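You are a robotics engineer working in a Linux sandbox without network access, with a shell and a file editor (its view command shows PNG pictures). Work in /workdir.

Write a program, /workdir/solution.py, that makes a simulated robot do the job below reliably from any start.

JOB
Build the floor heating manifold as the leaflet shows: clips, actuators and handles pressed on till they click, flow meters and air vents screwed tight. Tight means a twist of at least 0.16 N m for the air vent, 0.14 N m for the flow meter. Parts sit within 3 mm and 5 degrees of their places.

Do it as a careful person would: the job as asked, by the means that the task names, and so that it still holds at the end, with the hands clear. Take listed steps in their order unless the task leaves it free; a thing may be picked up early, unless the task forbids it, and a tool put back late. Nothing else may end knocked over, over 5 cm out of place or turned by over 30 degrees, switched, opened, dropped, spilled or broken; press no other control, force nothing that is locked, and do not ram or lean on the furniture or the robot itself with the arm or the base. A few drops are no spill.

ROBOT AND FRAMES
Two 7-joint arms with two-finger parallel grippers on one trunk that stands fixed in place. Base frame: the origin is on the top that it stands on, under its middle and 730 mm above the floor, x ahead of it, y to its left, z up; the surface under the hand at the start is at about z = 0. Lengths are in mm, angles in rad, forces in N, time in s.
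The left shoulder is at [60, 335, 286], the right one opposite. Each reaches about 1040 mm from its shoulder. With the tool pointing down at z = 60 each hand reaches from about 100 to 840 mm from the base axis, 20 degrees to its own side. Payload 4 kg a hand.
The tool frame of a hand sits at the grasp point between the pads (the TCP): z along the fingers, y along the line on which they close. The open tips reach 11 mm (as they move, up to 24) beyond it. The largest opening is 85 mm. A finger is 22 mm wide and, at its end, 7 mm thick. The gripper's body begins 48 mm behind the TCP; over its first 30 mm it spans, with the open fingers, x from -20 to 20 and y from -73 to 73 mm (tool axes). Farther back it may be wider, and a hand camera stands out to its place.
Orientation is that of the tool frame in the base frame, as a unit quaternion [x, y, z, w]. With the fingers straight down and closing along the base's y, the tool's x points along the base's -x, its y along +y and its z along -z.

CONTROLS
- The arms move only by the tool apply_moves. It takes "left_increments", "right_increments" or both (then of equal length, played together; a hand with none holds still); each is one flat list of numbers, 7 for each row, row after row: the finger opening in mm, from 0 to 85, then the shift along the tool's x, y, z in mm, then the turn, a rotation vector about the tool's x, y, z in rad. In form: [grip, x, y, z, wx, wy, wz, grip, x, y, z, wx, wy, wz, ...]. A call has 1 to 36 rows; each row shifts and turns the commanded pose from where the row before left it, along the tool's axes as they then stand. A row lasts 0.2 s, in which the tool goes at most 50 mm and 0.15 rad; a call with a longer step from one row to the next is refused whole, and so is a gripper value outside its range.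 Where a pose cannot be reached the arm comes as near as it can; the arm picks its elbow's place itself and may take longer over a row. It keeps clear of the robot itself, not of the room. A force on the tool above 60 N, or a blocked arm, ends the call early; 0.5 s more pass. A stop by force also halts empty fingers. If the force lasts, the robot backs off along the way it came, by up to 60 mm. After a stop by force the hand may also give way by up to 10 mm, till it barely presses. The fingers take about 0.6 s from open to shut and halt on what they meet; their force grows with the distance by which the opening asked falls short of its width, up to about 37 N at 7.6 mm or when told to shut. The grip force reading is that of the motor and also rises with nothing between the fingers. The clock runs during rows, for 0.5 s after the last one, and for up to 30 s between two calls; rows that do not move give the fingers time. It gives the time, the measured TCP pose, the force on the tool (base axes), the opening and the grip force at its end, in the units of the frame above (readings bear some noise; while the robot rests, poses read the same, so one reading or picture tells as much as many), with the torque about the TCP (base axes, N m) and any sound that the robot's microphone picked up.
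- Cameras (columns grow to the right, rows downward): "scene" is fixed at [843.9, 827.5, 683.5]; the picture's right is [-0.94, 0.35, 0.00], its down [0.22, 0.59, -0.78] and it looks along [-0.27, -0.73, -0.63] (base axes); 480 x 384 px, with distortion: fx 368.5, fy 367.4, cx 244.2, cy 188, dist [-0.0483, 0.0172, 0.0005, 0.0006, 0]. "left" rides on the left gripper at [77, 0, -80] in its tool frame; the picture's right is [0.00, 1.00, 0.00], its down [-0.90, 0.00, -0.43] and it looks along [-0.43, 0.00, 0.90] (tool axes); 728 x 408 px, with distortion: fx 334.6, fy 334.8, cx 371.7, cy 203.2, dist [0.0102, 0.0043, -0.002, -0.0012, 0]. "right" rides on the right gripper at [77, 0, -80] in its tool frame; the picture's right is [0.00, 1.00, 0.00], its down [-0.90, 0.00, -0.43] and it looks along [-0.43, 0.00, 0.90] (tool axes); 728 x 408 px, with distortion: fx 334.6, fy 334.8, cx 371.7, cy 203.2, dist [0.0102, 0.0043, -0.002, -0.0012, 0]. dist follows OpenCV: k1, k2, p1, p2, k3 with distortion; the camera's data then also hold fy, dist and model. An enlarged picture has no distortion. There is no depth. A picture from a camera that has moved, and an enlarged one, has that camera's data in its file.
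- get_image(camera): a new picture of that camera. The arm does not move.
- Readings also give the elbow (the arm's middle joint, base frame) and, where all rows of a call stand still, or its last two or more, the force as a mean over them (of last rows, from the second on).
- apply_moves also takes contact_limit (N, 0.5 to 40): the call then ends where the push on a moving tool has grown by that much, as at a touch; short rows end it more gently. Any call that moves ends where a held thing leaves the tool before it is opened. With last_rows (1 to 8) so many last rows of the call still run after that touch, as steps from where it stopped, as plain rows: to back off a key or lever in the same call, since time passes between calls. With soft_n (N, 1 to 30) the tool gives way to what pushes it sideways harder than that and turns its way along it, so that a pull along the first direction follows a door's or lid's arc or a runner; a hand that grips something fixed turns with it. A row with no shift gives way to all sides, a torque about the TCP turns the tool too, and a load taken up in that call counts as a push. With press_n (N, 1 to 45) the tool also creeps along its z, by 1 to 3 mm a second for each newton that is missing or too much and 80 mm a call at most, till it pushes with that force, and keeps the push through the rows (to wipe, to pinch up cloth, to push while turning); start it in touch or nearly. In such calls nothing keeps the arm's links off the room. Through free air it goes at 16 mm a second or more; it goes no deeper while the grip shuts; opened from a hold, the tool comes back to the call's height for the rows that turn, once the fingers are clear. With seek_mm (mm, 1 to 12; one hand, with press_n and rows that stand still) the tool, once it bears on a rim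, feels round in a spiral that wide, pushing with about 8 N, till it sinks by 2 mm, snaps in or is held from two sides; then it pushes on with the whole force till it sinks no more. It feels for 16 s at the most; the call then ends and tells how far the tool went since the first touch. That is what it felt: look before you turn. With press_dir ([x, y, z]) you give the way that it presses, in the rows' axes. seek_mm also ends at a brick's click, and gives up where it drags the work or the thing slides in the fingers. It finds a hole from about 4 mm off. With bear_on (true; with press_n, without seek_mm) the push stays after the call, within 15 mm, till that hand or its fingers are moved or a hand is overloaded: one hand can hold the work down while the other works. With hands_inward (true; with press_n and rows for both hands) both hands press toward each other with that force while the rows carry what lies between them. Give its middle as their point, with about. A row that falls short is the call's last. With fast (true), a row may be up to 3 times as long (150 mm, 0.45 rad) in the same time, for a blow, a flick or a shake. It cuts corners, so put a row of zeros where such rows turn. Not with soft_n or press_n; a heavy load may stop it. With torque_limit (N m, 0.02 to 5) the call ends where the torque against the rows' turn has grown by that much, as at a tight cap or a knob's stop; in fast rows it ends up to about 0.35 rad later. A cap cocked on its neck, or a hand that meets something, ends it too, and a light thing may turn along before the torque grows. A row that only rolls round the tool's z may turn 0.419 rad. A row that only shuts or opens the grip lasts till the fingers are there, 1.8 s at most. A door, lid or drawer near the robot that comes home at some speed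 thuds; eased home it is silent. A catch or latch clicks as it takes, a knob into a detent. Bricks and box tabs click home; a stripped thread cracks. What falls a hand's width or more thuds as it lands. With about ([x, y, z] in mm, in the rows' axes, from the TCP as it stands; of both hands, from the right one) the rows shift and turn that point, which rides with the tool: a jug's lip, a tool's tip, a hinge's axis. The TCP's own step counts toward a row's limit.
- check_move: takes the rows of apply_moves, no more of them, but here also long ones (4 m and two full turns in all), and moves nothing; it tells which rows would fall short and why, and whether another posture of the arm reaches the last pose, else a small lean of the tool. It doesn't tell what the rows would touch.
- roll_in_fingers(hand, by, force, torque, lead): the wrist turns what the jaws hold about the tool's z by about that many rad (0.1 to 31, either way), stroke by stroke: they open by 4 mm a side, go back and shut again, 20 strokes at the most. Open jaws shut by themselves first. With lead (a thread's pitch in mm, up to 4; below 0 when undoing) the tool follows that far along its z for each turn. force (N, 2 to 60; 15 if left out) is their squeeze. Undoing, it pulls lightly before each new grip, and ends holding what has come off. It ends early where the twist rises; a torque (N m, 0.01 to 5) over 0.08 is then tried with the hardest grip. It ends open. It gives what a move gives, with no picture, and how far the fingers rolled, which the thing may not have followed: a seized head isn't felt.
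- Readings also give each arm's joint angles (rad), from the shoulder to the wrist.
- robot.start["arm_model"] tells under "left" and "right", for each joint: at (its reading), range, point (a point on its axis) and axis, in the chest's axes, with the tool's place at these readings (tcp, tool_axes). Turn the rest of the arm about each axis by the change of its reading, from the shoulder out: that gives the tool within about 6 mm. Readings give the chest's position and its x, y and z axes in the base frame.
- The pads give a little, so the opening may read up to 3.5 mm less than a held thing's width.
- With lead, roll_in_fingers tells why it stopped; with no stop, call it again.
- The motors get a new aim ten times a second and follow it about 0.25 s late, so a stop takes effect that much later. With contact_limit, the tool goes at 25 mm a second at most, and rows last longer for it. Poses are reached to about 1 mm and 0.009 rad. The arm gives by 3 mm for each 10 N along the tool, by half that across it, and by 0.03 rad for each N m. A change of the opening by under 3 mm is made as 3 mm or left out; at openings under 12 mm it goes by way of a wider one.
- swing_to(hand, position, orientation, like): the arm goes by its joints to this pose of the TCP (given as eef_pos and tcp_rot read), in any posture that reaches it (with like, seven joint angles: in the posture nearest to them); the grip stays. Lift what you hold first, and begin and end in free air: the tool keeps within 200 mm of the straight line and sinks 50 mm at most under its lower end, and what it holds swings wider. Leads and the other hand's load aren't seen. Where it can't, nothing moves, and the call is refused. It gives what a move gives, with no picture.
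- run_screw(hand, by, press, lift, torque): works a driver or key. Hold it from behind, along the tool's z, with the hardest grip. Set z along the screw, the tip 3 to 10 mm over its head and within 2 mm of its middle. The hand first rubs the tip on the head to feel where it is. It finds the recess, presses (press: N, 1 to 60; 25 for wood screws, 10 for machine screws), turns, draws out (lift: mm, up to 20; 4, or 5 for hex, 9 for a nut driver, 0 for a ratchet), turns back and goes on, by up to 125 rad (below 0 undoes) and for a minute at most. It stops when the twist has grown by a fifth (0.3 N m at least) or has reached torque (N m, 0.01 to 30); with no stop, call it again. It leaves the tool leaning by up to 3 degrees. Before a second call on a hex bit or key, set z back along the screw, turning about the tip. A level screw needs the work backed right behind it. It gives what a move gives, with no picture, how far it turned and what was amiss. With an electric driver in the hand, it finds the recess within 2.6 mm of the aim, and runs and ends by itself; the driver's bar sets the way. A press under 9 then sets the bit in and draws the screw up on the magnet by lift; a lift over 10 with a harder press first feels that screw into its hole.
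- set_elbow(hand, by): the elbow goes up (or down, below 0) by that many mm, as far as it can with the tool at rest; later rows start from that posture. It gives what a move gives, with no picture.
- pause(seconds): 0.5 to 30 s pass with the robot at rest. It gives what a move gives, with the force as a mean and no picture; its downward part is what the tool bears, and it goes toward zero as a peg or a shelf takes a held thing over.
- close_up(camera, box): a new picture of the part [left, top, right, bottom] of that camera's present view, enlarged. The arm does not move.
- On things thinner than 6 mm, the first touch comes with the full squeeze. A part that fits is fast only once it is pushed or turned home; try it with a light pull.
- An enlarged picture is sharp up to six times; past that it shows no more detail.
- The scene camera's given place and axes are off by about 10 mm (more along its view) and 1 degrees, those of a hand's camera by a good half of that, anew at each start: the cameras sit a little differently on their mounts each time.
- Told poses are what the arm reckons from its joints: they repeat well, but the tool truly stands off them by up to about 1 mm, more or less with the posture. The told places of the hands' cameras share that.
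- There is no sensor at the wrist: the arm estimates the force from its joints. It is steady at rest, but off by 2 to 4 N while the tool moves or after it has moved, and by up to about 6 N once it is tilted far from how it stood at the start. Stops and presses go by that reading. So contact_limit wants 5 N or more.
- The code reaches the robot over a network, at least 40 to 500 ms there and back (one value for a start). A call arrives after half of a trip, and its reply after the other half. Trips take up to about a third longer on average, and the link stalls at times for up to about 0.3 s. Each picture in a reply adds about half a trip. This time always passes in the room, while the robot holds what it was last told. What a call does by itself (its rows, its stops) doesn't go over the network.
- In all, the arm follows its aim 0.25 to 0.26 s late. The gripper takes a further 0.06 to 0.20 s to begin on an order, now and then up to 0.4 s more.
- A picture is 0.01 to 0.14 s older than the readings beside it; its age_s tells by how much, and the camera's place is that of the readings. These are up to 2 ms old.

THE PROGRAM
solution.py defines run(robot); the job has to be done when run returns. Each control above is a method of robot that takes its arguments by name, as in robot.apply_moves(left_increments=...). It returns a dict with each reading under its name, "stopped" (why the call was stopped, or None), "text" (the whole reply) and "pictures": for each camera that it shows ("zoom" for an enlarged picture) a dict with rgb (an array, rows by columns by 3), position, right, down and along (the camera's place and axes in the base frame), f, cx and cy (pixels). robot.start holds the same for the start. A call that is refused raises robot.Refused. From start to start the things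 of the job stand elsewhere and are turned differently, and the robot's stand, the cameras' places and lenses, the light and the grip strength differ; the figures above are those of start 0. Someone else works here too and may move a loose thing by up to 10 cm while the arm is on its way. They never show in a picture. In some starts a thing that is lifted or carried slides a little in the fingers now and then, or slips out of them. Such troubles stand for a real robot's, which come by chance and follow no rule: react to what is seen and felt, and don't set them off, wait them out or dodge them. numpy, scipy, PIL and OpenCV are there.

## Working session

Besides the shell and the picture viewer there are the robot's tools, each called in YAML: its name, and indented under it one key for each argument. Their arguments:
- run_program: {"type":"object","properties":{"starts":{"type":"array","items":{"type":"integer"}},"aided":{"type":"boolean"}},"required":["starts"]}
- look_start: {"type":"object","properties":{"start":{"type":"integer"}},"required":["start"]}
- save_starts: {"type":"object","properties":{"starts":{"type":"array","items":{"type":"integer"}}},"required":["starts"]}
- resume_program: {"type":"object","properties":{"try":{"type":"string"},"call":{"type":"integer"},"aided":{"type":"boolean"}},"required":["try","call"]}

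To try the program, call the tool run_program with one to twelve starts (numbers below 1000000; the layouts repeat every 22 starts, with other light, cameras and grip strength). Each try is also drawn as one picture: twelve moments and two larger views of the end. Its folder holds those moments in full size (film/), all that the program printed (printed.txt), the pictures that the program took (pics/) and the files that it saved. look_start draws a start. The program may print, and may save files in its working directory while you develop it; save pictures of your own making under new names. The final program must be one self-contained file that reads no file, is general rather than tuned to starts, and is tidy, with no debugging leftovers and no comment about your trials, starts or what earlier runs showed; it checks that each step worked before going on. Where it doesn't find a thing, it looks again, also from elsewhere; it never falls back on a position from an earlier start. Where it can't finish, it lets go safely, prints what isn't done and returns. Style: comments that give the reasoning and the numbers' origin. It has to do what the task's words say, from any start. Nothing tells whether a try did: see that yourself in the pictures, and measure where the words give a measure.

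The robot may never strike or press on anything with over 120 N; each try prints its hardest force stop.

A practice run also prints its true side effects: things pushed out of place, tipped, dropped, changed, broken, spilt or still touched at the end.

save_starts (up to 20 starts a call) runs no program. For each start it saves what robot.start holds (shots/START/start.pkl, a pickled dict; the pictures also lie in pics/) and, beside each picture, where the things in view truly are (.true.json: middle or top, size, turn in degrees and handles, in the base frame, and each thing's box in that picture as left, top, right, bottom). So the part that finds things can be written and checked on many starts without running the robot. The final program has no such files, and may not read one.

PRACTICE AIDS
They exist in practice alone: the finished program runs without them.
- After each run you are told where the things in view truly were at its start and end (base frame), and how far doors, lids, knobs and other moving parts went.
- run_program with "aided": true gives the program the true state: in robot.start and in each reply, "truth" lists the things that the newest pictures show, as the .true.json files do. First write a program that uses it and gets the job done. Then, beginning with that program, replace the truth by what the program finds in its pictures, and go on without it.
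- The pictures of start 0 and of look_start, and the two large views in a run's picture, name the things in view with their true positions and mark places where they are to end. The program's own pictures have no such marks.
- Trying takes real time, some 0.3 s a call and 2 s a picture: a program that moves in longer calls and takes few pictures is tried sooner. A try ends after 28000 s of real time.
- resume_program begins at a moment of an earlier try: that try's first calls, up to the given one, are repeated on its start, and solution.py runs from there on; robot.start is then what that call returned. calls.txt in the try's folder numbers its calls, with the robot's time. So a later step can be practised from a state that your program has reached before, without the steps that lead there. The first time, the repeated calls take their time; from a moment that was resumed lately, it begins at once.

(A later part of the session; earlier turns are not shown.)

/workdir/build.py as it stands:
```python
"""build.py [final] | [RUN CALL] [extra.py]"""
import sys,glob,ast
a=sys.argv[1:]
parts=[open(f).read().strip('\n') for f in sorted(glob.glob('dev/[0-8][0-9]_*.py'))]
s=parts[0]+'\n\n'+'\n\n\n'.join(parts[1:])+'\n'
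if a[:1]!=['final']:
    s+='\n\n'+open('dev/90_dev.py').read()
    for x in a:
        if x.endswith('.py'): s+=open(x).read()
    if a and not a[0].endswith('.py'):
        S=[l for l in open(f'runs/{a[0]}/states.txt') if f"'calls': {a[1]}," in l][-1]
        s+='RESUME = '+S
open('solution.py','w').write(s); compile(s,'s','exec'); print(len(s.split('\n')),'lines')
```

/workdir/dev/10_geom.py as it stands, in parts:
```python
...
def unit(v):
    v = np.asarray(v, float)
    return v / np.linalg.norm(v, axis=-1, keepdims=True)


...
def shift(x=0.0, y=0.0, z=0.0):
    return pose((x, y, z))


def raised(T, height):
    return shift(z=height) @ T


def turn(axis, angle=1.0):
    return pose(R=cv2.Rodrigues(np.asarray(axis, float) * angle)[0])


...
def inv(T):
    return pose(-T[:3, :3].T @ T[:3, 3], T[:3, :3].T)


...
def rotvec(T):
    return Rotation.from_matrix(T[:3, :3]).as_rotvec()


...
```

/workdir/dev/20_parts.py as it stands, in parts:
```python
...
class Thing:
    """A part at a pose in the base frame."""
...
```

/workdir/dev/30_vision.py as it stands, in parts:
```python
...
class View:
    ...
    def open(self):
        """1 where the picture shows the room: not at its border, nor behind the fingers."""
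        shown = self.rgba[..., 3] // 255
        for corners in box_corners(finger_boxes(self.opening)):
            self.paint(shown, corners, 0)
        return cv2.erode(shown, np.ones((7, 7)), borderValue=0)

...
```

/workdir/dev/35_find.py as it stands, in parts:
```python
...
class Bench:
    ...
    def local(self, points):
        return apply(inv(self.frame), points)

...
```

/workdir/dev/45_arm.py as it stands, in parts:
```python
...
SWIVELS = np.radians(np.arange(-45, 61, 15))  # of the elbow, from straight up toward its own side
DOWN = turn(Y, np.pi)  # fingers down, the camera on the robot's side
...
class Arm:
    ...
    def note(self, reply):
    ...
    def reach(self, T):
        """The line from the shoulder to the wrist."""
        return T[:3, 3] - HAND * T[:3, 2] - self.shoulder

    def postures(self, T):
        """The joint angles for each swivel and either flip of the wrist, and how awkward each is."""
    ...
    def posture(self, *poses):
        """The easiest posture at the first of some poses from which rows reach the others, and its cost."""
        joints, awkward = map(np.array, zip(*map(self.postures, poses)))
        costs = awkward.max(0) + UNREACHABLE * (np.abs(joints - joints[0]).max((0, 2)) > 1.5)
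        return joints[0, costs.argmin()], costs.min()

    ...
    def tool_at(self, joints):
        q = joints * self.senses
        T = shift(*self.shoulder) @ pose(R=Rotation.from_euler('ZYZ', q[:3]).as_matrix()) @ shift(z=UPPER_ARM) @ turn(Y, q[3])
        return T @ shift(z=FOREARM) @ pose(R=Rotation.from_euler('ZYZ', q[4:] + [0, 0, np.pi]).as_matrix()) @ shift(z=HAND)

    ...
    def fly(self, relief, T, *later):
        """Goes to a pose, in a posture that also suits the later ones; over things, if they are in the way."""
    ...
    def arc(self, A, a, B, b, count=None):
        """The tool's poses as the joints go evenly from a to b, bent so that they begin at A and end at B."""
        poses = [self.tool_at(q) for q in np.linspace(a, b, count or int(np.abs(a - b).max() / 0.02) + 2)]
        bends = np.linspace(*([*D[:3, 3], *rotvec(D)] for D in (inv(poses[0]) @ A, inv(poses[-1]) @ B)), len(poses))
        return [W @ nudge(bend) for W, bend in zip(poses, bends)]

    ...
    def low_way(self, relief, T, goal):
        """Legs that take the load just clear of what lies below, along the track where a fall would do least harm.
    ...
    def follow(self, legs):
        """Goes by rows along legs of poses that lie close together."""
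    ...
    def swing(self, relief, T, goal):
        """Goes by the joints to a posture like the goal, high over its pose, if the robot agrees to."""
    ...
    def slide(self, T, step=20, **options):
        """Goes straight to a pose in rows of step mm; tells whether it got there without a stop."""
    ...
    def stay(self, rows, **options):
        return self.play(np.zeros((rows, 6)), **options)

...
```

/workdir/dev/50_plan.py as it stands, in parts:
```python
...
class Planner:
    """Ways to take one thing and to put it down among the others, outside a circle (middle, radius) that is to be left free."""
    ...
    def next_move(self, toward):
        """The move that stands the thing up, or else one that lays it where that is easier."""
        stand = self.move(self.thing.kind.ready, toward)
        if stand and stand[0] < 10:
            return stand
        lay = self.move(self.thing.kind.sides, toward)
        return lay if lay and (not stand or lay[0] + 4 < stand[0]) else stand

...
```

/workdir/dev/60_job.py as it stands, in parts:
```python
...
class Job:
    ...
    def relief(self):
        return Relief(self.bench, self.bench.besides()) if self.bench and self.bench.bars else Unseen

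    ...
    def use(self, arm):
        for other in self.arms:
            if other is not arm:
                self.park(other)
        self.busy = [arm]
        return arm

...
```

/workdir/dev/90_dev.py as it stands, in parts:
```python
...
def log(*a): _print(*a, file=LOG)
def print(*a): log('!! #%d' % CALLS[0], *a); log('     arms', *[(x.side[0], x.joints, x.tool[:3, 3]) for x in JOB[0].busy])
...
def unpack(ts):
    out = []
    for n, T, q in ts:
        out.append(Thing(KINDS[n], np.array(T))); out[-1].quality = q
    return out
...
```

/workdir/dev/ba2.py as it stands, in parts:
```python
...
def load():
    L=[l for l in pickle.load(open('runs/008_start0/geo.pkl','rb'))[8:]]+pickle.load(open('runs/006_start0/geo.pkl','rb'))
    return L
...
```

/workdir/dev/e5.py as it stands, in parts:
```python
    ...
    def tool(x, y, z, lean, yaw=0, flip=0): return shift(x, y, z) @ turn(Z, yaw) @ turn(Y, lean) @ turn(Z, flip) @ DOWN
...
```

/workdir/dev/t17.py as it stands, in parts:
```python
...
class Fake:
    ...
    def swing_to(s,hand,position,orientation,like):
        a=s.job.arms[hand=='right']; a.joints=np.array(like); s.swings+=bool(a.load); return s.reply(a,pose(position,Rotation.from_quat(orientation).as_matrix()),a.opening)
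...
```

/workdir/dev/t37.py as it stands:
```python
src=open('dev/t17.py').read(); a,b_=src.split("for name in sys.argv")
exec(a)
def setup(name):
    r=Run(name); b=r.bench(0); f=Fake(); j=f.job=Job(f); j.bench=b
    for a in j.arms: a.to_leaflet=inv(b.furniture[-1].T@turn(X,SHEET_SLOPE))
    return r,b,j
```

```bash
cd /workdir && cat dev/v0.py | head -60; cat > dev/t38.py <<'EOF'
exec(open('dev/t37.py').read())
r,b,j=setup('031_start43')
for t in b.bars.values(): t.checked=True
thing=min(b.loose,key=lambda t:np.linalg.norm(b.local(t.middle)-[183,68,26]))
act=min(b.loose,key=lambda t:np.linalg.norm(b.local(t.middle)-[-241,-28,34]))
mv=Planner(b,j.arms,thing).next_move(thing.middle)
cost,arm,grasp,T=mv
print(cost,arm.side,b.local(T[:3,3]))
A=thing.T@grasp.tool
q,c=arm.postures(A); print(np.column_stack([q,c]).round(2))
q,c=arm.postures(T); print(np.column_stack([q,c]).round(2))
pickle.dump((thing.T,grasp.tool,grasp.width,grasp.opening,T),open('v/t38.pkl','wb'))
EOF
OMP_NUM_THREADS=1 python3 dev/t38.py; python3 - <<'EOF'
import pickle
f=open('/workdir/runs/031_start43/views.pkl','rb')
import numpy as np
np.set_printoptions(precision=3,suppress=True)
while True:
    v=pickle.load(f)
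    if v['tag']>=63: print(v['tag'],v['tool']); break
EOF
```

```text
# offline access to a run's views and fits
import sys,pickle,time,glob,ast; sys.path.insert(0,'.')
for f in sorted(glob.glob('dev/[0-8][0-9]_*.py')): exec(compile(open(f).read(),f,'exec'))
from tool_mont import mont
np.set_printoptions(precision=2,suppress=True,linewidth=170)
KINDS = {k.name: k for k in [*LOOSE, *BARS.values(), PLATE, WOODWORK, LEAFLET, TRUNK]}
def unpack(ts):
    out = []
    for n, T, q in ts:
        out.append(Thing(KINDS[n], np.array(T))); out[-1].quality = q
    return out
def many(f):
    out=[]
    with open(f,'rb') as h:
        while True:
            try: out.append(pickle.load(h))
            except EOFError: return out
class Run:
    def __init__(s,name):
        s.d='runs/'+name; s.raw={v['tag']:v for v in many(s.d+'/views.pkl')}; s.fits=many(s.d+'/fits.pkl')
        try: s.states=[ast.literal_eval(l.replace('np.float64','').replace('np.int64','')) for l in open(s.d+'/states.txt')]
        except FileNotFoundError: s.states=[]
    def bench(s,tag=0):
        S=([x for x in s.states if x['calls']<=tag] or s.states[:1])[-1]; f=unpack(S['furniture']); b=Bench(f[0]); b.furniture=f; b.woodwork=f[1]
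        b.bars={c:unpack(t)[0] for c,t in S['bars'].items()}; b.fitted=unpack(S['fitted']); b.loose=unpack(S['loose']); b.S=S; return b
    def view(s,tag,final=True):
        r=s.raw[tag]; v=View.__new__(View); c=Camera(); c.mount,c.mat=r['mount'],r['mat']
        if final and s.states: c.mount,c.mat=map(np.array,s.bench(tag).S['cams'][r['side']=='right'])
        v.tool,v.camera,v.opening,v.f,v.centre,v.scale=r['tool'],c,r['opening'],r['f'],r['centre'],r['scale']
        v.rgba=cv2.imdecode(np.frombuffer(r['png'],'u1'),-1); v.tag=tag; return v
    def fit(s,tag):
        f=[f for f in s.fits if tag in f['tags']][-1]; vs=[s.view(t) for t in f['tags']]
        if f['what']=='hand':
            for v in vs: v.tool=np.eye(4)
        return vs,unpack(f['things']),f
def outl(t,view,sp):
    sh=t.kind.shape
    if None in sh.colours and t.kind in (WOODWORK,LEAFLET): sh=Shape([('red',c) for _,c in sh.solids])
    o=outline(sh,inv(view.pose)@t.T,sp)
    return [] if o is None else view.project(apply(t.T,o[0])).clip(-999,2000)
def draw(view,things,sp=3,col=(0,255,0),k=1):
    im=cv2.resize(view.rgba[:,:,2::-1],None,fx=k,fy=k,interpolation=cv2.INTER_CUBIC); im=(255*(im/255.)**0.8).astype('u1')
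    for t in things:
        for p in outl(t,view,sp): cv2.circle(im,tuple(np.round(((p+.5)*k-.5)*16).astype(int)),12,col,-1,cv2.LINE_AA,4)
    return im
def crop(view,P,things=(),size=90,out=240):
    c=view.project(np.array(P,float)); h=size/2*view.f/np.linalg.norm(view.pose[:3,3]-P); sc=out/(2*h)
    M=np.array([[sc,0,out/2-sc*c[0]],[0,sc,out/2-sc*c[1]]])
    im=cv2.warpAffine(np.ascontiguousarray(view.rgba[:,:,2::-1]),M,(out,out),flags=cv2.INTER_CUBIC); im=(255*(im/255.)**0.7).astype('u1')
    for t in things:
        for p in outl(t,view,size/45): cv2.circle(im,tuple(np.round((M@[*p,1])*16).astype(int)),12,(0,255,0),-1,cv2.LINE_AA,4)
    return im
def desc(t,b): return '%s%s t%d q%.2f' % (t.kind.name, b.local(t.middle).round(1), np.degrees(t.tilt), t.quality)
4.726771482838506 left [235.94  69.2   50.63]
[[  0.39   1.27   0.83   0.88  -0.62   1.74   0.43   1.03]
 [  0.31   1.21   0.56   0.88  -0.4    1.68   0.32   0.61]
 [  0.22   1.17   0.29   0.88  -0.18   1.64   0.19   0.34]
 [  0.11   1.15   0.     0.88   0.04   1.63   0.07   0.23]
 [  0.01   1.17  -0.29   0.88   0.26   1.65  -0.06   0.25]
 [ -0.08   1.21  -0.56   0.88   0.47   1.69  -0.18   0.58]
 [ -0.16   1.27  -0.83   0.88   0.69   1.76  -0.29   1.04]
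 [ -0.21   1.34  -1.09   0.88   0.89   1.85  -0.38   1.59]
 [  0.39   1.27   0.83   0.88   2.53  -1.74  -2.71   1.83]
 [  0.31   1.21   0.56   0.88   2.74  -1.68  -2.83   2.1 ]
 [  0.22   1.17   0.29   0.88   2.96  -1.64  -2.95 102.66]
 [  0.11   1.15   0.     0.88  -3.1   -1.63  -3.08 103.29]
 [  0.01   1.17  -0.29   0.88  -2.88  -1.65   3.08 103.16]
 [ -0.08   1.21  -0.56   0.88  -2.67  -1.69   2.96 102.66]
 [ -0.16   1.27  -0.83   0.88  -2.46  -1.76   2.85   2.23]
 [ -0.21   1.34  -1.09   0.88  -2.25  -1.85   2.76   2.39]]
[[ -0.02   1.35   0.8    1.18  -1.34   1.98   2.8  102.09]
 [ -0.12   1.27   0.54   1.18  -1.16   1.83   2.75   1.19]
 [ -0.24   1.23   0.28   1.18  -0.97   1.68   2.66   0.36]
 [ -0.37   1.21  -0.     1.18  -0.77   1.55   2.56   0.06]
 [ -0.5    1.23  -0.28   1.18  -0.56   1.45   2.43   0.04]
 [ -0.62   1.27  -0.54   1.18  -0.34   1.38   2.28   0.15]
 [ -0.72   1.35  -0.8    1.18  -0.1    1.34   2.11   0.25]
 [ -0.8    1.45  -1.04   1.18   0.14   1.35   1.94   0.36]
 [ -0.02   1.35   0.8    1.18   1.8   -1.98  -0.34 102.89]
 [ -0.12   1.27   0.54   1.18   1.98  -1.83  -0.4    1.99]
 [ -0.24   1.23   0.28   1.18   2.17  -1.68  -0.48   1.16]
 [ -0.37   1.21  -0.     1.18   2.37  -1.55  -0.58   0.86]
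 [ -0.5    1.23  -0.28   1.18   2.58  -1.45  -0.71   0.84]
 [ -0.62   1.27  -0.54   1.18   2.81  -1.38  -0.87   1.71]
 [ -0.72   1.35  -0.8    1.18   3.04  -1.34  -1.03 103.  ]
 [ -0.8    1.45  -1.04   1.18  -3.    -1.35  -1.2  102.89]]
63 [[ -0.481  -0.83    0.282 511.5  ]
 [ -0.718   0.558   0.416 242.5  ]
 [ -0.502  -0.002  -0.865  89.2  ]
 [  0.      0.      0.      1.   ]]
```

```bash
cd /workdir && cat > dev/t38.py <<'EOF'
exec(open('dev/t37.py').read())
r,b,j=setup('031_start43')
for t in b.bars.values(): t.checked=True
ups=[f for f in r.fits if f['what']=='update' and 'centre' in f and max(f['tags'])<=60]
loose=[]
for f in ups[::-1]:
    for t in unpack(f['things']):
        if all(np.linalg.norm(t.middle-o.middle)>15 for o in loose): loose.append(t)
b.loose=loose; print(len(loose))
thing=min(b.loose,key=lambda t:np.linalg.norm(b.local(t.middle)-[183,68,26]))
mv=Planner(b,j.arms,thing).next_move(thing.middle)
cost,arm,grasp,T=mv
print(cost,arm.side,b.local(T[:3,3]))
A=thing.T@grasp.tool
q,c=arm.postures(A); print(np.column_stack([q,c]).round(2)[:8])
arm.joints=q[c.argmin()]
q,c=arm.postures(T); print(np.column_stack([q,c]).round(2))
arm.aim=arm.tool=A; arm.load=Thing(thing.kind,inv(grasp.tool)); arm.grasp=grasp; arm.opening=16; b.loose.remove(thing)
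top=raised(T,16); goal,cost=arm.posture(top,T)
legs=arm.low_way(j.relief(),top,goal)
print(len(legs[1]))
for W in legs[1][::8]:
    q,c=arm.postures(W); print(b.local(W[:3,3]).round(), q[4].round(2), c[:8].round(1), q[:8,5].round(1))
pickle.dump((arm.joints,legs),open('v/t38.pkl','wb'))
EOF
OMP_NUM_THREADS=1 python3 dev/t38.py
```

```text
19
9.848380065543195 left [282.66 -89.98  58.2 ]
[[ 1.15  1.01  0.98  1.93 -0.57  0.5   2.16  0.37]
 [ 1.01  0.88  0.71  1.93 -0.    0.43  1.64  0.27]
 [ 0.8   0.78  0.37  1.93  0.57  0.5   1.12  0.16]
 [ 0.54  0.75  0.    1.93  0.94  0.67  0.8   0.06]
 [ 0.29  0.78 -0.37  1.93  1.16  0.88  0.63  0.04]
 [ 0.08  0.88 -0.71  1.93  1.32  1.11  0.54  0.15]
 [-0.07  1.01 -0.98  1.93  1.44  1.34  0.49  0.25]
 [-0.16  1.17 -1.22  1.93  1.54  1.58  0.47  0.36]]
[[  1.01   1.28   0.8    1.93   2.58   0.58   2.49   0.6 ]
 [  0.87   1.16   0.56   1.93   2.43   0.72   2.81   1.27]
 [  0.68   1.09   0.29   1.93   2.36   0.89   3.05 102.39]
 [  0.48   1.06   0.     1.93   2.35   1.06  -3.02 102.13]
 [  0.28   1.09  -0.29   1.93   2.37   1.23  -2.84   1.18]
 [  0.1    1.16  -0.56   1.93   2.43   1.39  -2.65   0.37]
 [ -0.05   1.28  -0.8    1.93   2.51   1.54  -2.46   0.48]
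 [ -0.16   1.42  -1.01   1.93   2.62   1.67  -2.26   0.74]
 [  1.01   1.28   0.8    1.93  -0.56  -0.58  -0.65   1.4 ]
 [  0.87   1.16   0.56   1.93  -0.71  -0.72  -0.33   1.29]
 [  0.68   1.09   0.29   1.93  -0.78  -0.89  -0.09   1.19]
 [  0.48   1.06   0.     1.93  -0.8   -1.06   0.12   1.08]
 [  0.28   1.09  -0.29   1.93  -0.77  -1.23   0.31   1.07]
 [  0.1    1.16  -0.56   1.93  -0.72  -1.39   0.49   1.17]
 [ -0.05   1.28  -0.8    1.93  -0.63  -1.54   0.68   1.28]
 [ -0.16   1.42  -1.01   1.93  -0.52  -1.67   0.88   1.54]]
144
[166.  64.  74.] [ 0.27  0.72 -0.4   1.92  1.1   0.92  0.71] [0.4 0.3 0.2 0.1 0.  0.1 0.3 0.4] [0.6 0.5 0.6 0.7 0.9 1.1 1.4 1.6]
[166.  25.  73.] [ 0.32  0.77 -0.38  1.79  1.05  0.97  0.74] [0.4 0.3 0.2 0.1 0.  0.1 0.3 0.4] [0.6 0.6 0.6 0.8 1.  1.2 1.4 1.6]
[185.  -7.  60.] [ 0.35  0.85 -0.35  1.68  1.1   0.99  0.59] [0.4 0.3 0.2 0.1 0.  0.1 0.3 0.4] [0.6 0.6 0.7 0.8 1.  1.2 1.4 1.6]
[213. -35.  76.] [ 0.35  0.88 -0.34  1.58  1.11  1.04  0.52] [0.4 0.3 0.2 0.1 0.  0.1 0.3 0.4] [0.7 0.6 0.7 0.9 1.  1.2 1.4 1.6]
[219. -42.  80.] [ 0.36  0.88 -0.34  1.57  1.16  1.05  0.33] [0.4 0.3 0.2 0.1 0.  0.1 0.3 0.5] [0.6 0.6 0.7 0.9 1.  1.2 1.5 1.7]
[219. -42.  81.] [ 0.37  0.88 -0.34  1.61  1.23  1.05  0.11] [0.4 0.3 0.2 0.1 0.  0.1 0.3 0.6] [0.6 0.6 0.7 0.9 1.  1.3 1.5 1.7]
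[219. -42.  84.] [ 0.38  0.88 -0.34  1.65  1.3   1.05 -0.12] [0.4 0.3 0.2 0.1 0.  0.1 0.3 0.6] [0.5 0.5 0.7 0.9 1.1 1.3 1.5 1.7]
[219. -42.  97.] [ 0.39  0.86 -0.35  1.69  1.35  1.06 -0.33] [0.4 0.3 0.2 0.1 0.  0.1 0.3 0.8] [0.5 0.5 0.7 0.9 1.1 1.3 1.5 1.7]
[218. -42.  95.] [ 0.4   0.86 -0.35  1.74  1.44  1.06 -0.58] [0.4 0.3 0.2 0.1 0.  0.1 0.3 0.8] [0.4 0.5 0.6 0.8 1.1 1.3 1.5 1.7]
[218. -41.  97.] [ 0.4   0.86 -0.35  1.79  1.52  1.07 -0.83] [0.6 0.3 0.2 0.1 0.  0.1 0.3 0.9] [0.3 0.4 0.6 0.8 1.1 1.3 1.5 1.7]
[218. -40. 100.] [ 0.4   0.85 -0.35  1.84  1.6   1.08 -1.07] [0.9 0.3 0.2 0.1 0.  0.1 0.3 1. ] [0.2 0.4 0.6 0.8 1.1 1.3 1.5 1.8]
[218. -39. 106.] [ 0.4   0.85 -0.35  1.89  1.68  1.09 -1.32] [1.2 0.3 0.2 0.1 0.  0.1 0.3 1. ] [0.2 0.4 0.6 0.9 1.1 1.3 1.6 1.8]
[219. -37. 108.] [ 0.4   0.85 -0.35  1.95  1.77  1.11 -1.58] [1.4 0.3 0.2 0.1 0.  0.1 0.3 1.1] [0.1 0.4 0.6 0.9 1.1 1.3 1.6 1.8]
[219. -36. 107.] [ 0.4   0.86 -0.35  2.    1.87  1.14 -1.85] [1.2 0.3 0.2 0.1 0.  0.1 0.3 1.2] [0.2 0.4 0.7 0.9 1.1 1.4 1.6 1.8]
[219. -34.  97.] [ 0.4   0.9  -0.34  2.05  1.98  1.18 -2.14] [2.  0.3 0.2 0.1 0.  0.1 0.3 1.3] [0.3 0.5 0.7 0.9 1.2 1.4 1.6 1.8]
[219. -32.  96.] [ 0.4   0.92 -0.33  2.1   2.08  1.23 -2.41] [102.    1.6   0.4   0.1   0.    0.1   0.3   1.4] [0.4 0.6 0.8 1.  1.2 1.4 1.7 1.9]
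[230. -40.  96.] [ 0.37  0.95 -0.32  2.11  2.18  1.26 -2.64] [  0.7 102.3 101.8   0.8   0.    0.1   0.4   1.4] [0.5 0.7 0.8 1.1 1.3 1.5 1.7 1.8]
[258. -66.  83.] [ 0.31  1.01 -0.3   2.04  2.32  1.26 -2.83] [  0.4   1.1 102.2 101.8   0.9   0.1   0.3   1. ] [0.6 0.7 0.9 1.1 1.3 1.4 1.6 1.8]
```

```bash
cd /workdir && cat > dev/t39.py <<'EOF'
exec(open('dev/t37.py').read())
r,b,j=setup('031_start43'); arm=j.arms[0]
q0,legs=pickle.load(open('v/t38.pkl','rb'))
def jac(q):
    T=arm.tool_at(q); J=[]
    for k in range(7):
        d=np.zeros(7); d[k]=1e-4; W=arm.tool_at(q+d)
        J.append([*(W[:3,3]-T[:3,3])/1e-4/300,*rotvec(W@inv(T))/1e-4])
    return T,np.array(J).T
def sim(q,poses,w=np.ones(7),pull=0,rest=None):
    out=[]
    for W in poses:
        for it in range(3):
            T,J=jac(q); e=np.r_[(W[:3,3]-T[:3,3])/300,rotvec(W@inv(T))]
            P=w[:,None]*np.linalg.pinv(J*w,rcond=1e-3); q=q+P@e
            if pull and it==0: q=q+(np.eye(7)-P@J)@(rest-q)*pull
        out.append(q)
    return np.array(out)
for s in (3,4,5):
    q=arm.postures(legs[1][0])[0][s]
    Q=sim(q,legs[1]); print(s); print(Q[::12].round(2))
EOF
OMP_NUM_THREADS=1 python3 dev/t39.py; grep -h "swing\|arms (" runs/031_start43/log.txt | head -20 | cut -c1-200
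```

```text
3
[[ 0.54  0.69 -0.    1.92  0.87  0.72  0.9 ]
 [ 0.58  0.77  0.01  1.73  0.81  0.81  0.85]
 [ 0.6   0.85  0.08  1.58  0.8   0.83  0.7 ]
 [ 0.68  0.87  0.18  1.59  0.83  0.77  0.43]
 [ 0.78  0.87  0.3   1.65  0.85  0.69  0.13]
 [ 0.88  0.87  0.43  1.71  0.88  0.61 -0.17]
 [ 1.01  0.92  0.6   1.79  0.92  0.46 -0.52]
 [ 1.14  1.    0.8   1.86  0.92  0.29 -0.84]
 [ 1.28  1.12  1.03  1.95  0.84  0.07 -1.1 ]
 [ 1.35  1.28  1.18  2.02  0.64 -0.14 -1.28]
 [ 1.39  1.41  1.24  2.1   0.41 -0.32 -1.43]
 [ 1.32  1.49  1.24  2.08  0.21 -0.44 -1.56]]
4
[[ 0.27  0.72 -0.4   1.92  1.1   0.92  0.71]
 [ 0.34  0.8  -0.38  1.73  1.07  1.    0.67]
 [ 0.36  0.87 -0.31  1.58  1.09  1.02  0.53]
 [ 0.42  0.87 -0.24  1.59  1.13  0.99  0.24]
 [ 0.49  0.86 -0.17  1.65  1.2   0.95 -0.07]
 [ 0.55  0.83 -0.1   1.71  1.27  0.91 -0.41]
 [ 0.61  0.83 -0.03  1.79  1.39  0.86 -0.8 ]
 [ 0.65  0.82  0.02  1.86  1.52  0.83 -1.2 ]
 [ 0.68  0.82  0.05  1.95  1.69  0.84 -1.63]
 [ 0.67  0.85  0.03  2.02  1.88  0.9  -2.1 ]
 [ 0.62  0.89 -0.01  2.1   2.07  1.01 -2.54]
 [ 0.53  0.95 -0.05  2.08  2.24  1.1  -2.88]]
5
[[ 0.05  0.82 -0.75  1.92  1.26  1.14  0.6 ]
 [ 0.14  0.89 -0.71  1.73  1.25  1.21  0.57]
 [ 0.18  0.95 -0.65  1.58  1.29  1.22  0.44]
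 [ 0.22  0.94 -0.6   1.59  1.34  1.21  0.16]
 [ 0.26  0.92 -0.55  1.65  1.41  1.19 -0.15]
 [ 0.29  0.89 -0.52  1.71  1.47  1.18 -0.47]
 [ 0.31  0.89 -0.49  1.79  1.57  1.17 -0.83]
 [ 0.33  0.88 -0.47  1.86  1.68  1.17 -1.19]
 [ 0.32  0.87 -0.47  1.95  1.8   1.19 -1.56]
 [ 0.31  0.91 -0.47  2.02  1.94  1.25 -1.95]
 [ 0.28  0.96 -0.49  2.1   2.1   1.34 -2.34]
 [ 0.21  1.03 -0.5   2.08  2.27  1.39 -2.63]]
     arms ('l', array([ 1.4,  1.4,  1.4,  2.1,  1. , -0.3, -1.8]), array([612.6, 206.2, 119.3]))
   #67 swing l load [ 1.4  1.3  1.4  2.1  1.  -0.3 -1.8] [-0.2  0.9 -0.3  1.5 -0.3  0.4 -2.1] [710.2 233.8  62.2]
     arms ('l', array([ 0.2,  0.8, -0. ,  1.3,  0. ,  1.1, -1.2]), array([615.9, 204.4, 113.5]))
   #572 swing r  [ 0.7  0.3 -0.4  2.3  0.2  0.5 -0.5] [ 0.5  0.4 -0.7  2.3  0.5  0.6 -0.8] [200.5 -89.6 102. ]
     arms ('r', array([-0.3,  1.1, -1. ,  2. ,  0.3,  1.2,  1.4]), array([ 220.7, -153.1,   94.4]))
== end #895 cpu 288 pics 241 {'apply_moves': 3799, 'sim': 2641, 'get_image': 120, 'close_up': 130, 'swing_to': 20, 'roll_in_fingers': 1533} 395 MB
```

```bash
cd /workdir && cat > dev/e6.py <<'EOF'
def EXTRA(j):
    seed=int(abs(j.arms[0].tool[1,3])*10); rng=np.random.default_rng(seed)
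    for arm in j.arms: arm.slide(raised(arm.aim, max(330 - arm.aim[2, 3], 1)))
    arm=j.use(j.arms[seed%2]); data=[]
    for k in range(22):
        while True:
            T=shift(rng.uniform(470,680),arm.sign*rng.uniform(50,400),rng.uniform(180,260))@turn(Z,rng.uniform(-3,3))@turn(Y,rng.uniform(-1.1,1.1))@DOWN
            goal,cost=arm.posture(T)
            if cost<1.5 and goal[5]>0 and (T[:3,3]-309*T[:3,2])[2]>380: break
        if arm.joints[5]<0.1 or arm.twisted: arm.swing(Unseen,T,goal); continue
        poses=arm.arc(arm.aim,arm.joints,T,goal); q=arm.joints.copy()
        try: arm.follow([poses])
        except Stuck as e: log(e)
        data.append((arm.side,q,poses,arm.joints.copy(),arm.tool,goal)); log(arm.side,q,arm.joints,goal)
        arm.aim=arm.tool
        pickle.dump(data,open('elbow.pkl','wb'))
EOF
python3 build.py dev/e6.py
```

```text
2337 lines
```

run_program:
  starts: [0,1,2]
  aided: true

```text
start 0: the program ran to its end; ended at 121 s after 28 calls; force stops 0; side effects: none; picture: runs/032_start0/film.png
truly, at the start (base frame, mm): flow bar middle [582.0, 40.0, 52.0], turned 90.0 degrees; dial thermometer middle [642.0, 383.0, 36.0], turned 90.0 degrees; return bar middle [648.0, 40.0, 52.0], turned 90.0 degrees; dial thermometer middle [642.0, 313.0, 36.0], turned 90.0 degrees; saddle clip middle [623.0, -399.0, 22.0], turned 18.0 degrees; saddle clip middle [692.0, -388.0, 9.0], turned 155.0 degrees; saddle clip middle [593.0, -297.0, 24.0], turned -21.0 degrees; saddle clip middle [672.0, -190.0, 24.0], turned 29.0 degrees; flow meter middle [333.0, 303.0, 11.0], turned 172.0 degrees; flow meter middle [508.0, 519.0, 11.0], turned -48.0 degrees; flow meter middle [421.0, 269.0, 26.0], turned -43.0 degrees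; flow meter middle [412.0, 416.0, 26.0], turned -175.0 degrees; air vent middle [554.0, 279.0, 30.0], turned -159.0 degrees; air vent middle [477.0, 402.0, 30.0], turned -158.0 degrees; loop actuator middle [485.0, -222.0, 40.0], turned 90.0 degrees; loop actuator middle [497.0, -413.0, 19.0], turned -87.0 degrees
truly, at the end (base frame, mm): flow bar middle [582.0, 40.0, 52.0], turned 90.0 degrees; dial thermometer middle [642.0, 383.0, 36.0], turned 90.0 degrees; return bar middle [648.0, 40.0, 52.0], turned 90.0 degrees; dial thermometer middle [642.0, 313.0, 36.0], turned 90.0 degrees; saddle clip middle [623.0, -399.0, 22.0], turned 18.0 degrees; saddle clip middle [692.0, -388.0, 9.0], turned 155.0 degrees; saddle clip middle [593.0, -297.0, 24.0], turned -21.0 degrees; saddle clip middle [672.0, -190.0, 24.0], turned 29.0 degrees; flow meter middle [333.0, 303.0, 11.0], turned 172.0 degrees; flow meter middle [508.0, 519.0, 11.0], turned -48.0 degrees; flow meter middle [421.0, 269.0, 26.0], turned -43.0 degrees; flow meter middle [412.0, 416.0, 26.0], turned -175.0 degrees; air vent middle [554.0, 279.0, 30.0], turned -159.0 degrees; air vent middle [477.0, 402.0, 30.0], turned -158.0 degrees; loop actuator middle [485.0, -222.0, 40.0], turned 90.0 degrees; loop actuator middle [497.0, -413.0, 19.0], turned -87.0 degrees

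start 1: the program ran to its end; ended at 115 s after 25 calls; force stops 0; side effects: none; picture: runs/032_start1/film.png
truly, at the start (base frame, mm): flow bar middle [582.0, 40.0, 52.0], turned 90.0 degrees; dial thermometer middle [642.0, 383.0, 36.0], turned 90.0 degrees; return bar middle [648.0, 40.0, 52.0], turned 90.0 degrees; dial thermometer middle [642.0, 313.0, 36.0], turned 90.0 degrees; saddle clip middle [600.0, -190.0, 24.0], turned -29.0 degrees; saddle clip middle [676.0, -411.0, 14.0], turned -22.0 degrees; saddle clip middle [621.0, -296.0, 24.0], turned 172.0 degrees; saddle clip middle [571.0, -251.0, 24.0], turned -102.0 degrees; flow meter middle [552.0, 311.0, 26.0], turned -91.0 degrees; flow meter middle [639.0, 441.0, 26.0], turned -21.0 degrees; flow meter middle [468.0, 250.0, 28.0], turned 100.0 degrees; flow meter middle [581.0, 435.0, 26.0], turned 81.0 degrees; air vent middle [529.0, 256.0, 30.0], turned -135.0 degrees; air vent middle [511.0, 369.0, 30.0], turned 59.0 degrees; loop actuator middle [395.0, -139.0, 34.0], turned 74.0 degrees; loop actuator middle [477.0, -353.0, 34.0], turned 92.0 degrees
truly, at the end (base frame, mm): flow bar middle [582.0, 40.0, 52.0], turned 90.0 degrees; dial thermometer middle [642.0, 383.0, 36.0], turned 90.0 degrees; return bar middle [648.0, 40.0, 52.0], turned 90.0 degrees; dial thermometer middle [642.0, 313.0, 36.0], turned 90.0 degrees; saddle clip middle [600.0, -190.0, 24.0], turned -29.0 degrees; saddle clip middle [676.0, -411.0, 14.0], turned -22.0 degrees; saddle clip middle [621.0, -296.0, 24.0], turned 172.0 degrees; saddle clip middle [571.0, -251.0, 24.0], turned -102.0 degrees; flow meter middle [552.0, 311.0, 26.0], turned -91.0 degrees; flow meter middle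 [639.0, 441.0, 26.0], turned -21.0 degrees; flow meter middle [468.0, 250.0, 28.0], turned 100.0 degrees; flow meter middle [581.0, 435.0, 26.0], turned 81.0 degrees; air vent middle [529.0, 256.0, 30.0], turned -135.0 degrees; air vent middle [511.0, 369.0, 30.0], turned 59.0 degrees; loop actuator middle [395.0, -139.0, 34.0], turned 74.0 degrees; loop actuator middle [477.0, -353.0, 34.0], turned 92.0 degrees

start 2: the program ran to its end; ended at 109 s after 26 calls; force stops 0; side effects: none; picture: runs/032_start2/film.png
truly, at the start (base frame, mm): flow bar middle [582.0, 40.0, 52.0], turned 90.0 degrees; dial thermometer middle [642.0, 383.0, 36.0], turned 90.0 degrees; return bar middle [648.0, 40.0, 52.0], turned 90.0 degrees; dial thermometer middle [642.0, 313.0, 36.0], turned 90.0 degrees; saddle clip middle [598.0, -205.0, 24.0], turned 101.0 degrees; saddle clip middle [568.0, -247.0, 29.0], turned 90.0 degrees; saddle clip middle [665.0, -281.0, 24.0], turned 27.0 degrees; saddle clip middle [597.0, -365.0, 24.0], turned -79.0 degrees; flow meter middle [626.0, 253.0, 26.0], turned -111.0 degrees; flow meter middle [566.0, 384.0, 26.0], turned -34.0 degrees; flow meter middle [527.0, 263.0, 26.0], turned -5.0 degrees; flow meter middle [427.0, 407.0, 26.0], turned 119.0 degrees; air vent middle [433.0, 257.0, 30.0], turned -117.0 degrees; air vent middle [379.0, 416.0, 30.0], turned -57.0 degrees; loop actuator middle [299.0, -239.0, 19.0], turned 178.0 degrees; loop actuator middle [456.0, -151.0, 34.0], turned -177.0 degrees
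truly, at the end (base frame, mm): flow bar middle [582.0, 40.0, 52.0], turned 90.0 degrees; dial thermometer middle [642.0, 383.0, 36.0], turned 90.0 degrees; return bar middle [648.0, 40.0, 52.0], turned 90.0 degrees; dial thermometer middle [642.0, 313.0, 36.0], turned 90.0 degrees; saddle clip middle [598.0, -205.0, 24.0], turned 101.0 degrees; saddle clip middle [568.0, -247.0, 29.0], turned 90.0 degrees; saddle clip middle [665.0, -281.0, 24.0], turned 27.0 degrees; saddle clip middle [597.0, -365.0, 24.0], turned -79.0 degrees; flow meter middle [626.0, 253.0, 26.0], turned -111.0 degrees; flow meter middle [566.0, 384.0, 26.0], turned -34.0 degrees; flow meter middle [527.0, 263.0, 26.0], turned -5.0 degrees; flow meter middle [427.0, 407.0, 26.0], turned 119.0 degrees; air vent middle [433.0, 257.0, 30.0], turned -117.0 degrees; air vent middle [379.0, 416.0, 30.0], turned -57.0 degrees; loop actuator middle [299.0, -239.0, 19.0], turned 178.0 degrees; loop actuator middle [456.0, -151.0, 34.0], turned -177.0 degrees
```

```bash
cd /workdir && cat > dev/t39.py <<'EOF'
exec(open('dev/t37.py').read())
r,b,j=setup('031_start43')
def jac(arm,q):
    T=arm.tool_at(q); J=[]
    for k in range(7):
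        d=np.zeros(7); d[k]=1e-4; W=arm.tool_at(q+d)
        J.append([*(W[:3,3]-T[:3,3])/1e-4/300,*rotvec(W@inv(T))/1e-4])
    return T,np.array(J).T
def sim(arm,q,poses,w=np.ones(7),pull=0,rest=None):
    out=[]
    for W in poses:
        T,J=jac(arm,q); e=np.r_[(W[:3,3]-T[:3,3])/300,rotvec(W@inv(T))]
        P=w[:,None]*np.linalg.pinv(J*w,rcond=1e-3); q=q+P@e
        if pull: q=q+(np.eye(7)-P@J)@(rest-q)*pull
        out.append(q)
    return np.array(out)
def swivel(arm,q):
    s=q*arm.senses; e=Rotation.from_euler('ZYZ',s[:3]).as_matrix()[:,2]; line=unit(arm.reach(arm.tool_at(q))); up=unit(Z-line[2]*line)
    return np.degrees(np.arctan2(e@(arm.sign*np.cross(up,line)),e@up))
if __name__=='__main__':
  for f in sorted(glob.glob('runs/032_start*/elbow.pkl')):
    for side,q,poses,q1,T1,goal in pickle.load(open(f,'rb')):
        arm=j.arms[side=='right']; Q=sim(arm,q,poses[::2]+poses[-1:])
        print(side[0],'from %4.0f real %4.0f model %4.0f goal %4.0f'%tuple(swivel(arm,x) for x in (q,q1,Q[-1],goal)),'len',len(poses),q1.round(1),'minq6 %.2f'%np.abs(Q[:,5]).min())
EOF
OMP_NUM_THREADS=1 python3 dev/t39.py
```

```text
r from   14 real    8 model    8 goal   15 len 42 [-0.2  0.5 -0.3  1.6  0.2  1.1  1.8] minq6 1.11
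r from    8 real   -5 model   -5 goal   15 len 145 [ 0.   0.8  0.1  1.4 -0.9  1.4 -0.9] minq6 1.10
r from   -5 real   -9 model  -10 goal   15 len 35 [-0.3  0.9  0.2  1.  -0.5  1.9 -0.5] minq6 1.42
r from   -9 real    5 model    5 goal   15 len 65 [ 0.2  0.6 -0.1  1.2  0.4  1.5  0.8] minq6 1.53
r from    5 real  -27 model  -26 goal   15 len 145 [ 0.9  0.6  0.9  1.9  0.9  0.1 -1.6] minq6 0.15
r from  -27 real    8 model    8 goal   15 len 150 [ 0.   0.5 -0.3  1.6  0.7  1.   1.4] minq6 0.14
r from    8 real  -17 model  -17 goal   15 len 179 [ 0.4  0.6  0.5  1.5 -0.1  1.1 -1.6] minq6 1.04
r from  -17 real   -0 model    1 goal   15 len 50 [-0.4  0.7  0.   1.5 -1.   1.4 -0.8] minq6 1.14
r from   -0 real   34 model   34 goal   15 len 144 [-0.4  1.1 -0.7  0.9 -0.4  1.5  1.9] minq6 1.37
r from   34 real    8 model    8 goal   15 len 47 [-0.3  0.4 -0.4  1.7  0.4  1.1  1.8] minq6 1.05
r from    8 real   16 model   16 goal   15 len 32 [ 0.3  0.8 -0.4  1.3  0.8  1.   1.7] minq6 1.02
r from   16 real  -27 model  -27 goal  -15 len 214 [ 0.4  0.7  0.7  1.1 -0.4  1.4 -2.4] minq6 1.01
r from  -27 real  -20 model  -21 goal   15 len 53 [ 0.3  0.8  0.5  1.1 -0.1  1.3 -1.5] minq6 1.29
r from  -20 real   -4 model   -3 goal  -30 len 138 [0.3 1.  0.1 0.8 0.7 1.7 1.1] minq6 1.29
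r from   -4 real   -2 model   -2 goal   30 len 102 [-0.2  1.   0.   0.9 -0.6  1.9 -0.7] minq6 1.71
r from   -2 real  -14 model  -15 goal   15 len 53 [ 0.5  0.8  0.3  1.2 -0.1  1.2 -1.1] minq6 1.17
r from  -14 real   18 model   17 goal   15 len 184 [-0.4  0.4 -0.7  1.8  0.4  1.   2.5] minq6 0.94
r from   18 real  -24 model  -23 goal   15 len 225 [ 0.6  0.8  0.6  1.3  0.3  1.1 -1.6] minq6 0.95
r from  -24 real   10 model    9 goal   30 len 154 [-0.   0.4 -0.4  2.   2.2  0.2  1. ] minq6 0.14
r from   10 real   20 model   19 goal   30 len 119 [-0.2  1.  -0.4  1.1 -0.3  1.7 -0.9] minq6 0.17
r from   20 real   23 model   23 goal   15 len 99 [-0.2  0.7 -0.7  1.7  1.1  1.2  1. ] minq6 1.24
r from   23 real   23 model   25 goal   15 len 114 [-0.1  1.1 -0.4  0.5 -0.2  1.8 -1.2] minq6 1.25
r from   18 real    2 model    4 goal   -0 len 78 [ 0.4  0.9 -0.   1.2  0.9  1.6  0.9] minq6 1.51
r from    2 real  -31 model  -32 goal  -30 len 176 [ 0.6  0.8  0.7  1.2 -0.3  1.6 -2.5] minq6 1.56
r from  -31 real  -31 model  -31 goal  -45 len 19 [ 0.6  0.8  0.7  1.1 -0.4  1.6 -2.8] minq6 1.56
r from  -31 real    3 model    3 goal    0 len 170 [ 0.2  0.9 -0.1  0.8  0.3  1.9  0.6] minq6 1.56
r from    3 real   -7 model   -8 goal   15 len 130 [ 0.4  0.4  0.3  1.8 -0.4  0.9 -1.5] minq6 0.93
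r from   -7 real   11 model   11 goal   15 len 169 [-0.2  0.5 -0.4  1.6  0.7  0.9  1.9] minq6 0.89
r from   11 real   27 model   27 goal   15 len 39 [-0.   0.8 -0.6  1.2  0.2  1.3  1.8] minq6 0.89
r from   27 real    2 model    2 goal   15 len 146 [-0.2  0.9 -0.1  1.2 -0.9  1.5 -1. ] minq6 1.34
r from    2 real    2 model    1 goal   15 len 133 [ 0.3  0.4 -0.1  2.1  1.7  0.6  0.8] minq6 0.56
r from    2 real   28 model   30 goal   15 len 86 [ 0.1  1.  -0.6  0.7  0.2  1.8  2.4] minq6 0.57
r from   28 real   12 model   11 goal   15 len 48 [-0.4  0.5 -0.4  1.6 -0.1  1.1  1.6] minq6 1.06
r from   12 real    9 model    9 goal   15 len 40 [ 0.3  0.5 -0.3  1.7  0.6  1.   1.3] minq6 1.01
r from    9 real   -4 model   -5 goal   15 len 125 [ 0.3  0.3  0.3  2.   0.1  0.7 -0.7] minq6 0.66
r from   -4 real   10 model   10 goal   15 len 104 [ 0.   0.6 -0.3  1.2  0.4  1.4  1.4] minq6 0.66
r from   10 real  -25 model  -26 goal  -15 len 199 [ 0.3  0.6  0.7  1.3 -0.5  1.3 -2.4] minq6 1.30
r from  -25 real   -6 model   -5 goal   15 len 85 [ 0.2  0.7  0.2  1.2 -0.1  1.2 -0.4] minq6 1.22
r from   -6 real   -1 model   -1 goal   15 len 27 [ 0.4  0.8  0.   1.1 -0.2  1.6 -0.6] minq6 1.21
r from   -1 real   17 model   17 goal   15 len 123 [ 0.3  0.8 -0.4  1.   0.6  1.3  1.8] minq6 1.32
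r from   17 real    2 model    2 goal   15 len 75 [ 0.3  0.5 -0.1  2.1  2.1  0.6  0.6] minq6 0.57
r from    2 real    3 model    4 goal    0 len 139 [ 0.4  0.7 -0.1  0.9  0.3  1.6 -2.2] minq6 0.58
r from    3 real   26 model   26 goal    0 len 118 [ 0.1  1.  -0.5  0.5  0.4  1.9  0. ] minq6 1.60
r from   26 real   61 model   60 goal   15 len 117 [-1.4  1.1 -1.3  1.9 -0.   0.5  1.4] minq6 0.45
l from   15 real  -21 model  -20 goal   15 len 237 [ 1.   0.8  0.5  1.3  0.4  1.2 -1.9] minq6 1.22
l from  -21 real   -6 model   -6 goal   15 len 90 [-0.2  0.4  0.2  1.8 -0.6  1.  -1.3] minq6 1.01
l from   -6 real  -12 model  -12 goal   15 len 74 [ 1.   0.7  0.3  1.5  0.5  1.2 -2. ] minq6 1.01
l from  -12 real   43 model   42 goal   15 len 222 [-0.3  0.9 -1.   1.3  0.4  1.5  2.1] minq6 1.22
l from   43 real   -3 model   -3 goal   15 len 196 [ 0.4  0.6  0.1  1.4 -0.2  1.2 -1.6] minq6 1.15
l from   -3 real   35 model   34 goal   15 len 155 [-0.2  0.9 -0.8  1.1  0.2  1.2  1.3] minq6 1.15
l from   35 real   27 model   26 goal   30 len 56 [-0.7  0.5 -1.   1.9  0.9  0.6  2.5] minq6 0.56
l from   27 real   33 model   34 goal   15 len 41 [-0.4  0.9 -0.7  1.1  0.4  1.4  1.9] minq6 0.56
l from   33 real   16 model   14 goal   15 len 48 [-1.   0.4 -0.7  2.  -0.2  0.5  1.1] minq6 0.52
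l from   16 real   13 model   14 goal   15 len 26 [-0.5  0.5 -0.5  1.6  0.   0.9  0.6] minq6 0.52
l from   13 real   17 model   18 goal   15 len 40 [-0.1  0.5 -0.6  1.6  0.7  1.2  1.4] minq6 0.85
l from   17 real   -2 model   -1 goal   -0 len 192 [ 0.3  0.2  0.1  1.8 -0.3  0.8 -2.4] minq6 0.83
l from   -2 real   30 model   30 goal   15 len 176 [ 0.2  0.8 -0.7  1.1  0.5  1.5  1. ] minq6 0.83
l from   30 real   40 model   39 goal   15 len 75 [-0.2  0.8 -0.9  1.2  0.8  1.3  2.2] minq6 1.30
l from   40 real    1 model    1 goal   15 len 190 [-0.4  0.4 -0.1  1.7 -0.5  1.1 -1.3] minq6 1.13
l from    1 real   15 model   14 goal   15 len 127 [-0.9  0.4 -0.7  1.9 -0.1  0.8  1.2] minq6 0.77
l from   15 real   14 model   14 goal   15 len 30 [-0.3  0.4 -0.5  1.8  0.1  0.9  0.7] minq6 0.77
l from   14 real    3 model    2 goal   -0 len 122 [ 0.2  0.6 -0.1  1.7 -1.   0.4 -1.7] minq6 0.45
l from    3 real   -1 model   -1 goal   15 len 46 [ 0.4  0.3  0.1  1.8 -0.5  0.8 -2. ] minq6 0.44
l from   -1 real   -0 model   -0 goal   15 len 38 [ 0.4  0.3  0.   1.8 -0.6  0.7 -1.9] minq6 0.71
l from   -0 real   22 model   23 goal   15 len 164 [ 0.   0.9 -0.5  0.8  0.4  1.5  1.3] minq6 0.72
l from   22 real    5 model    4 goal   15 len 99 [ 0.   0.7 -0.1  1.   0.   1.5 -0.5] minq6 1.53
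```

```bash
cd /workdir
cat > dev/e6.py <<'EOF'
def swivel(arm,q):
    s=q*arm.senses; e=Rotation.from_euler('ZYZ',s[:3]).as_matrix()[:,2]; line=unit(arm.reach(arm.tool_at(q))); up=unit(Z-line[2]*line)
    return np.degrees(np.arctan2(e@(arm.sign*np.cross(up,line)),e@up))
def EXTRA(j):
    seed=int(abs(j.arms[0].tool[1,3])*10)
    for arm in j.arms: arm.slide(raised(arm.aim, max(330 - arm.aim[2, 3], 1)))
    arm=j.use(j.arms[seed%2])
    def el(by):
        t=TIMES['sim']
        try: r=arm.note(j.robot.set_elbow(hand=arm.side,by=by))
        except j.robot.Refused: return
        log('elbow',by,'-> swivel %.0f'%swivel(arm,arm.joints),r[arm.side+'_elbow'],arm.tool[:3,3],'%.1f s'%(TIMES['sim']-t),r['stopped'],r['text'].split('\n')[-1][:200])
    def sw(T,k):
        q=arm.postures(T)[0][k]; t=TIMES['sim']
        try: r=arm.note(j.robot.swing_to(hand=arm.side, position=T[:3, 3].tolist(), like=q.tolist(), orientation=Rotation.from_matrix(T[:3, :3]).as_quat().tolist()))
        except j.robot.Refused: return
        arm.aim=arm.tool; log('swing',np.degrees(SWIVELS[k]),'-> swivel %.0f'%swivel(arm,arm.joints),r[arm.side+'_elbow'],arm.tool[:3,3],'%.1f s'%(TIMES['sim']-t))
    for T in (shift(560,arm.sign*60,330)@turn(Z,arm.sign*1.5)@DOWN, shift(600,arm.sign*450,330)@turn(Z,arm.sign*1.)@turn(Y,0.5)@DOWN):
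        arm.fly(Unseen,T); log('at',swivel(arm,arm.joints))
        for by in (-30,100,-5,-40): el(by)
        sw(T,1)
        for by in (20,100,-5,-40): el(by)
    for z in (130,100,75,55):
        T=shift(750,arm.sign*150,z)@turn(Z,arm.sign*1.5)@DOWN
        if z==130: arm.fly(Unseen,raised(T,200))
        arm.slide(T); log('z',z); sw(T,3); sw(T,5); el(-20); arm.stay(1); log(arm.tool[:3,3])
EOF
python3 build.py dev/e6.py
```

```text
2347 lines
```

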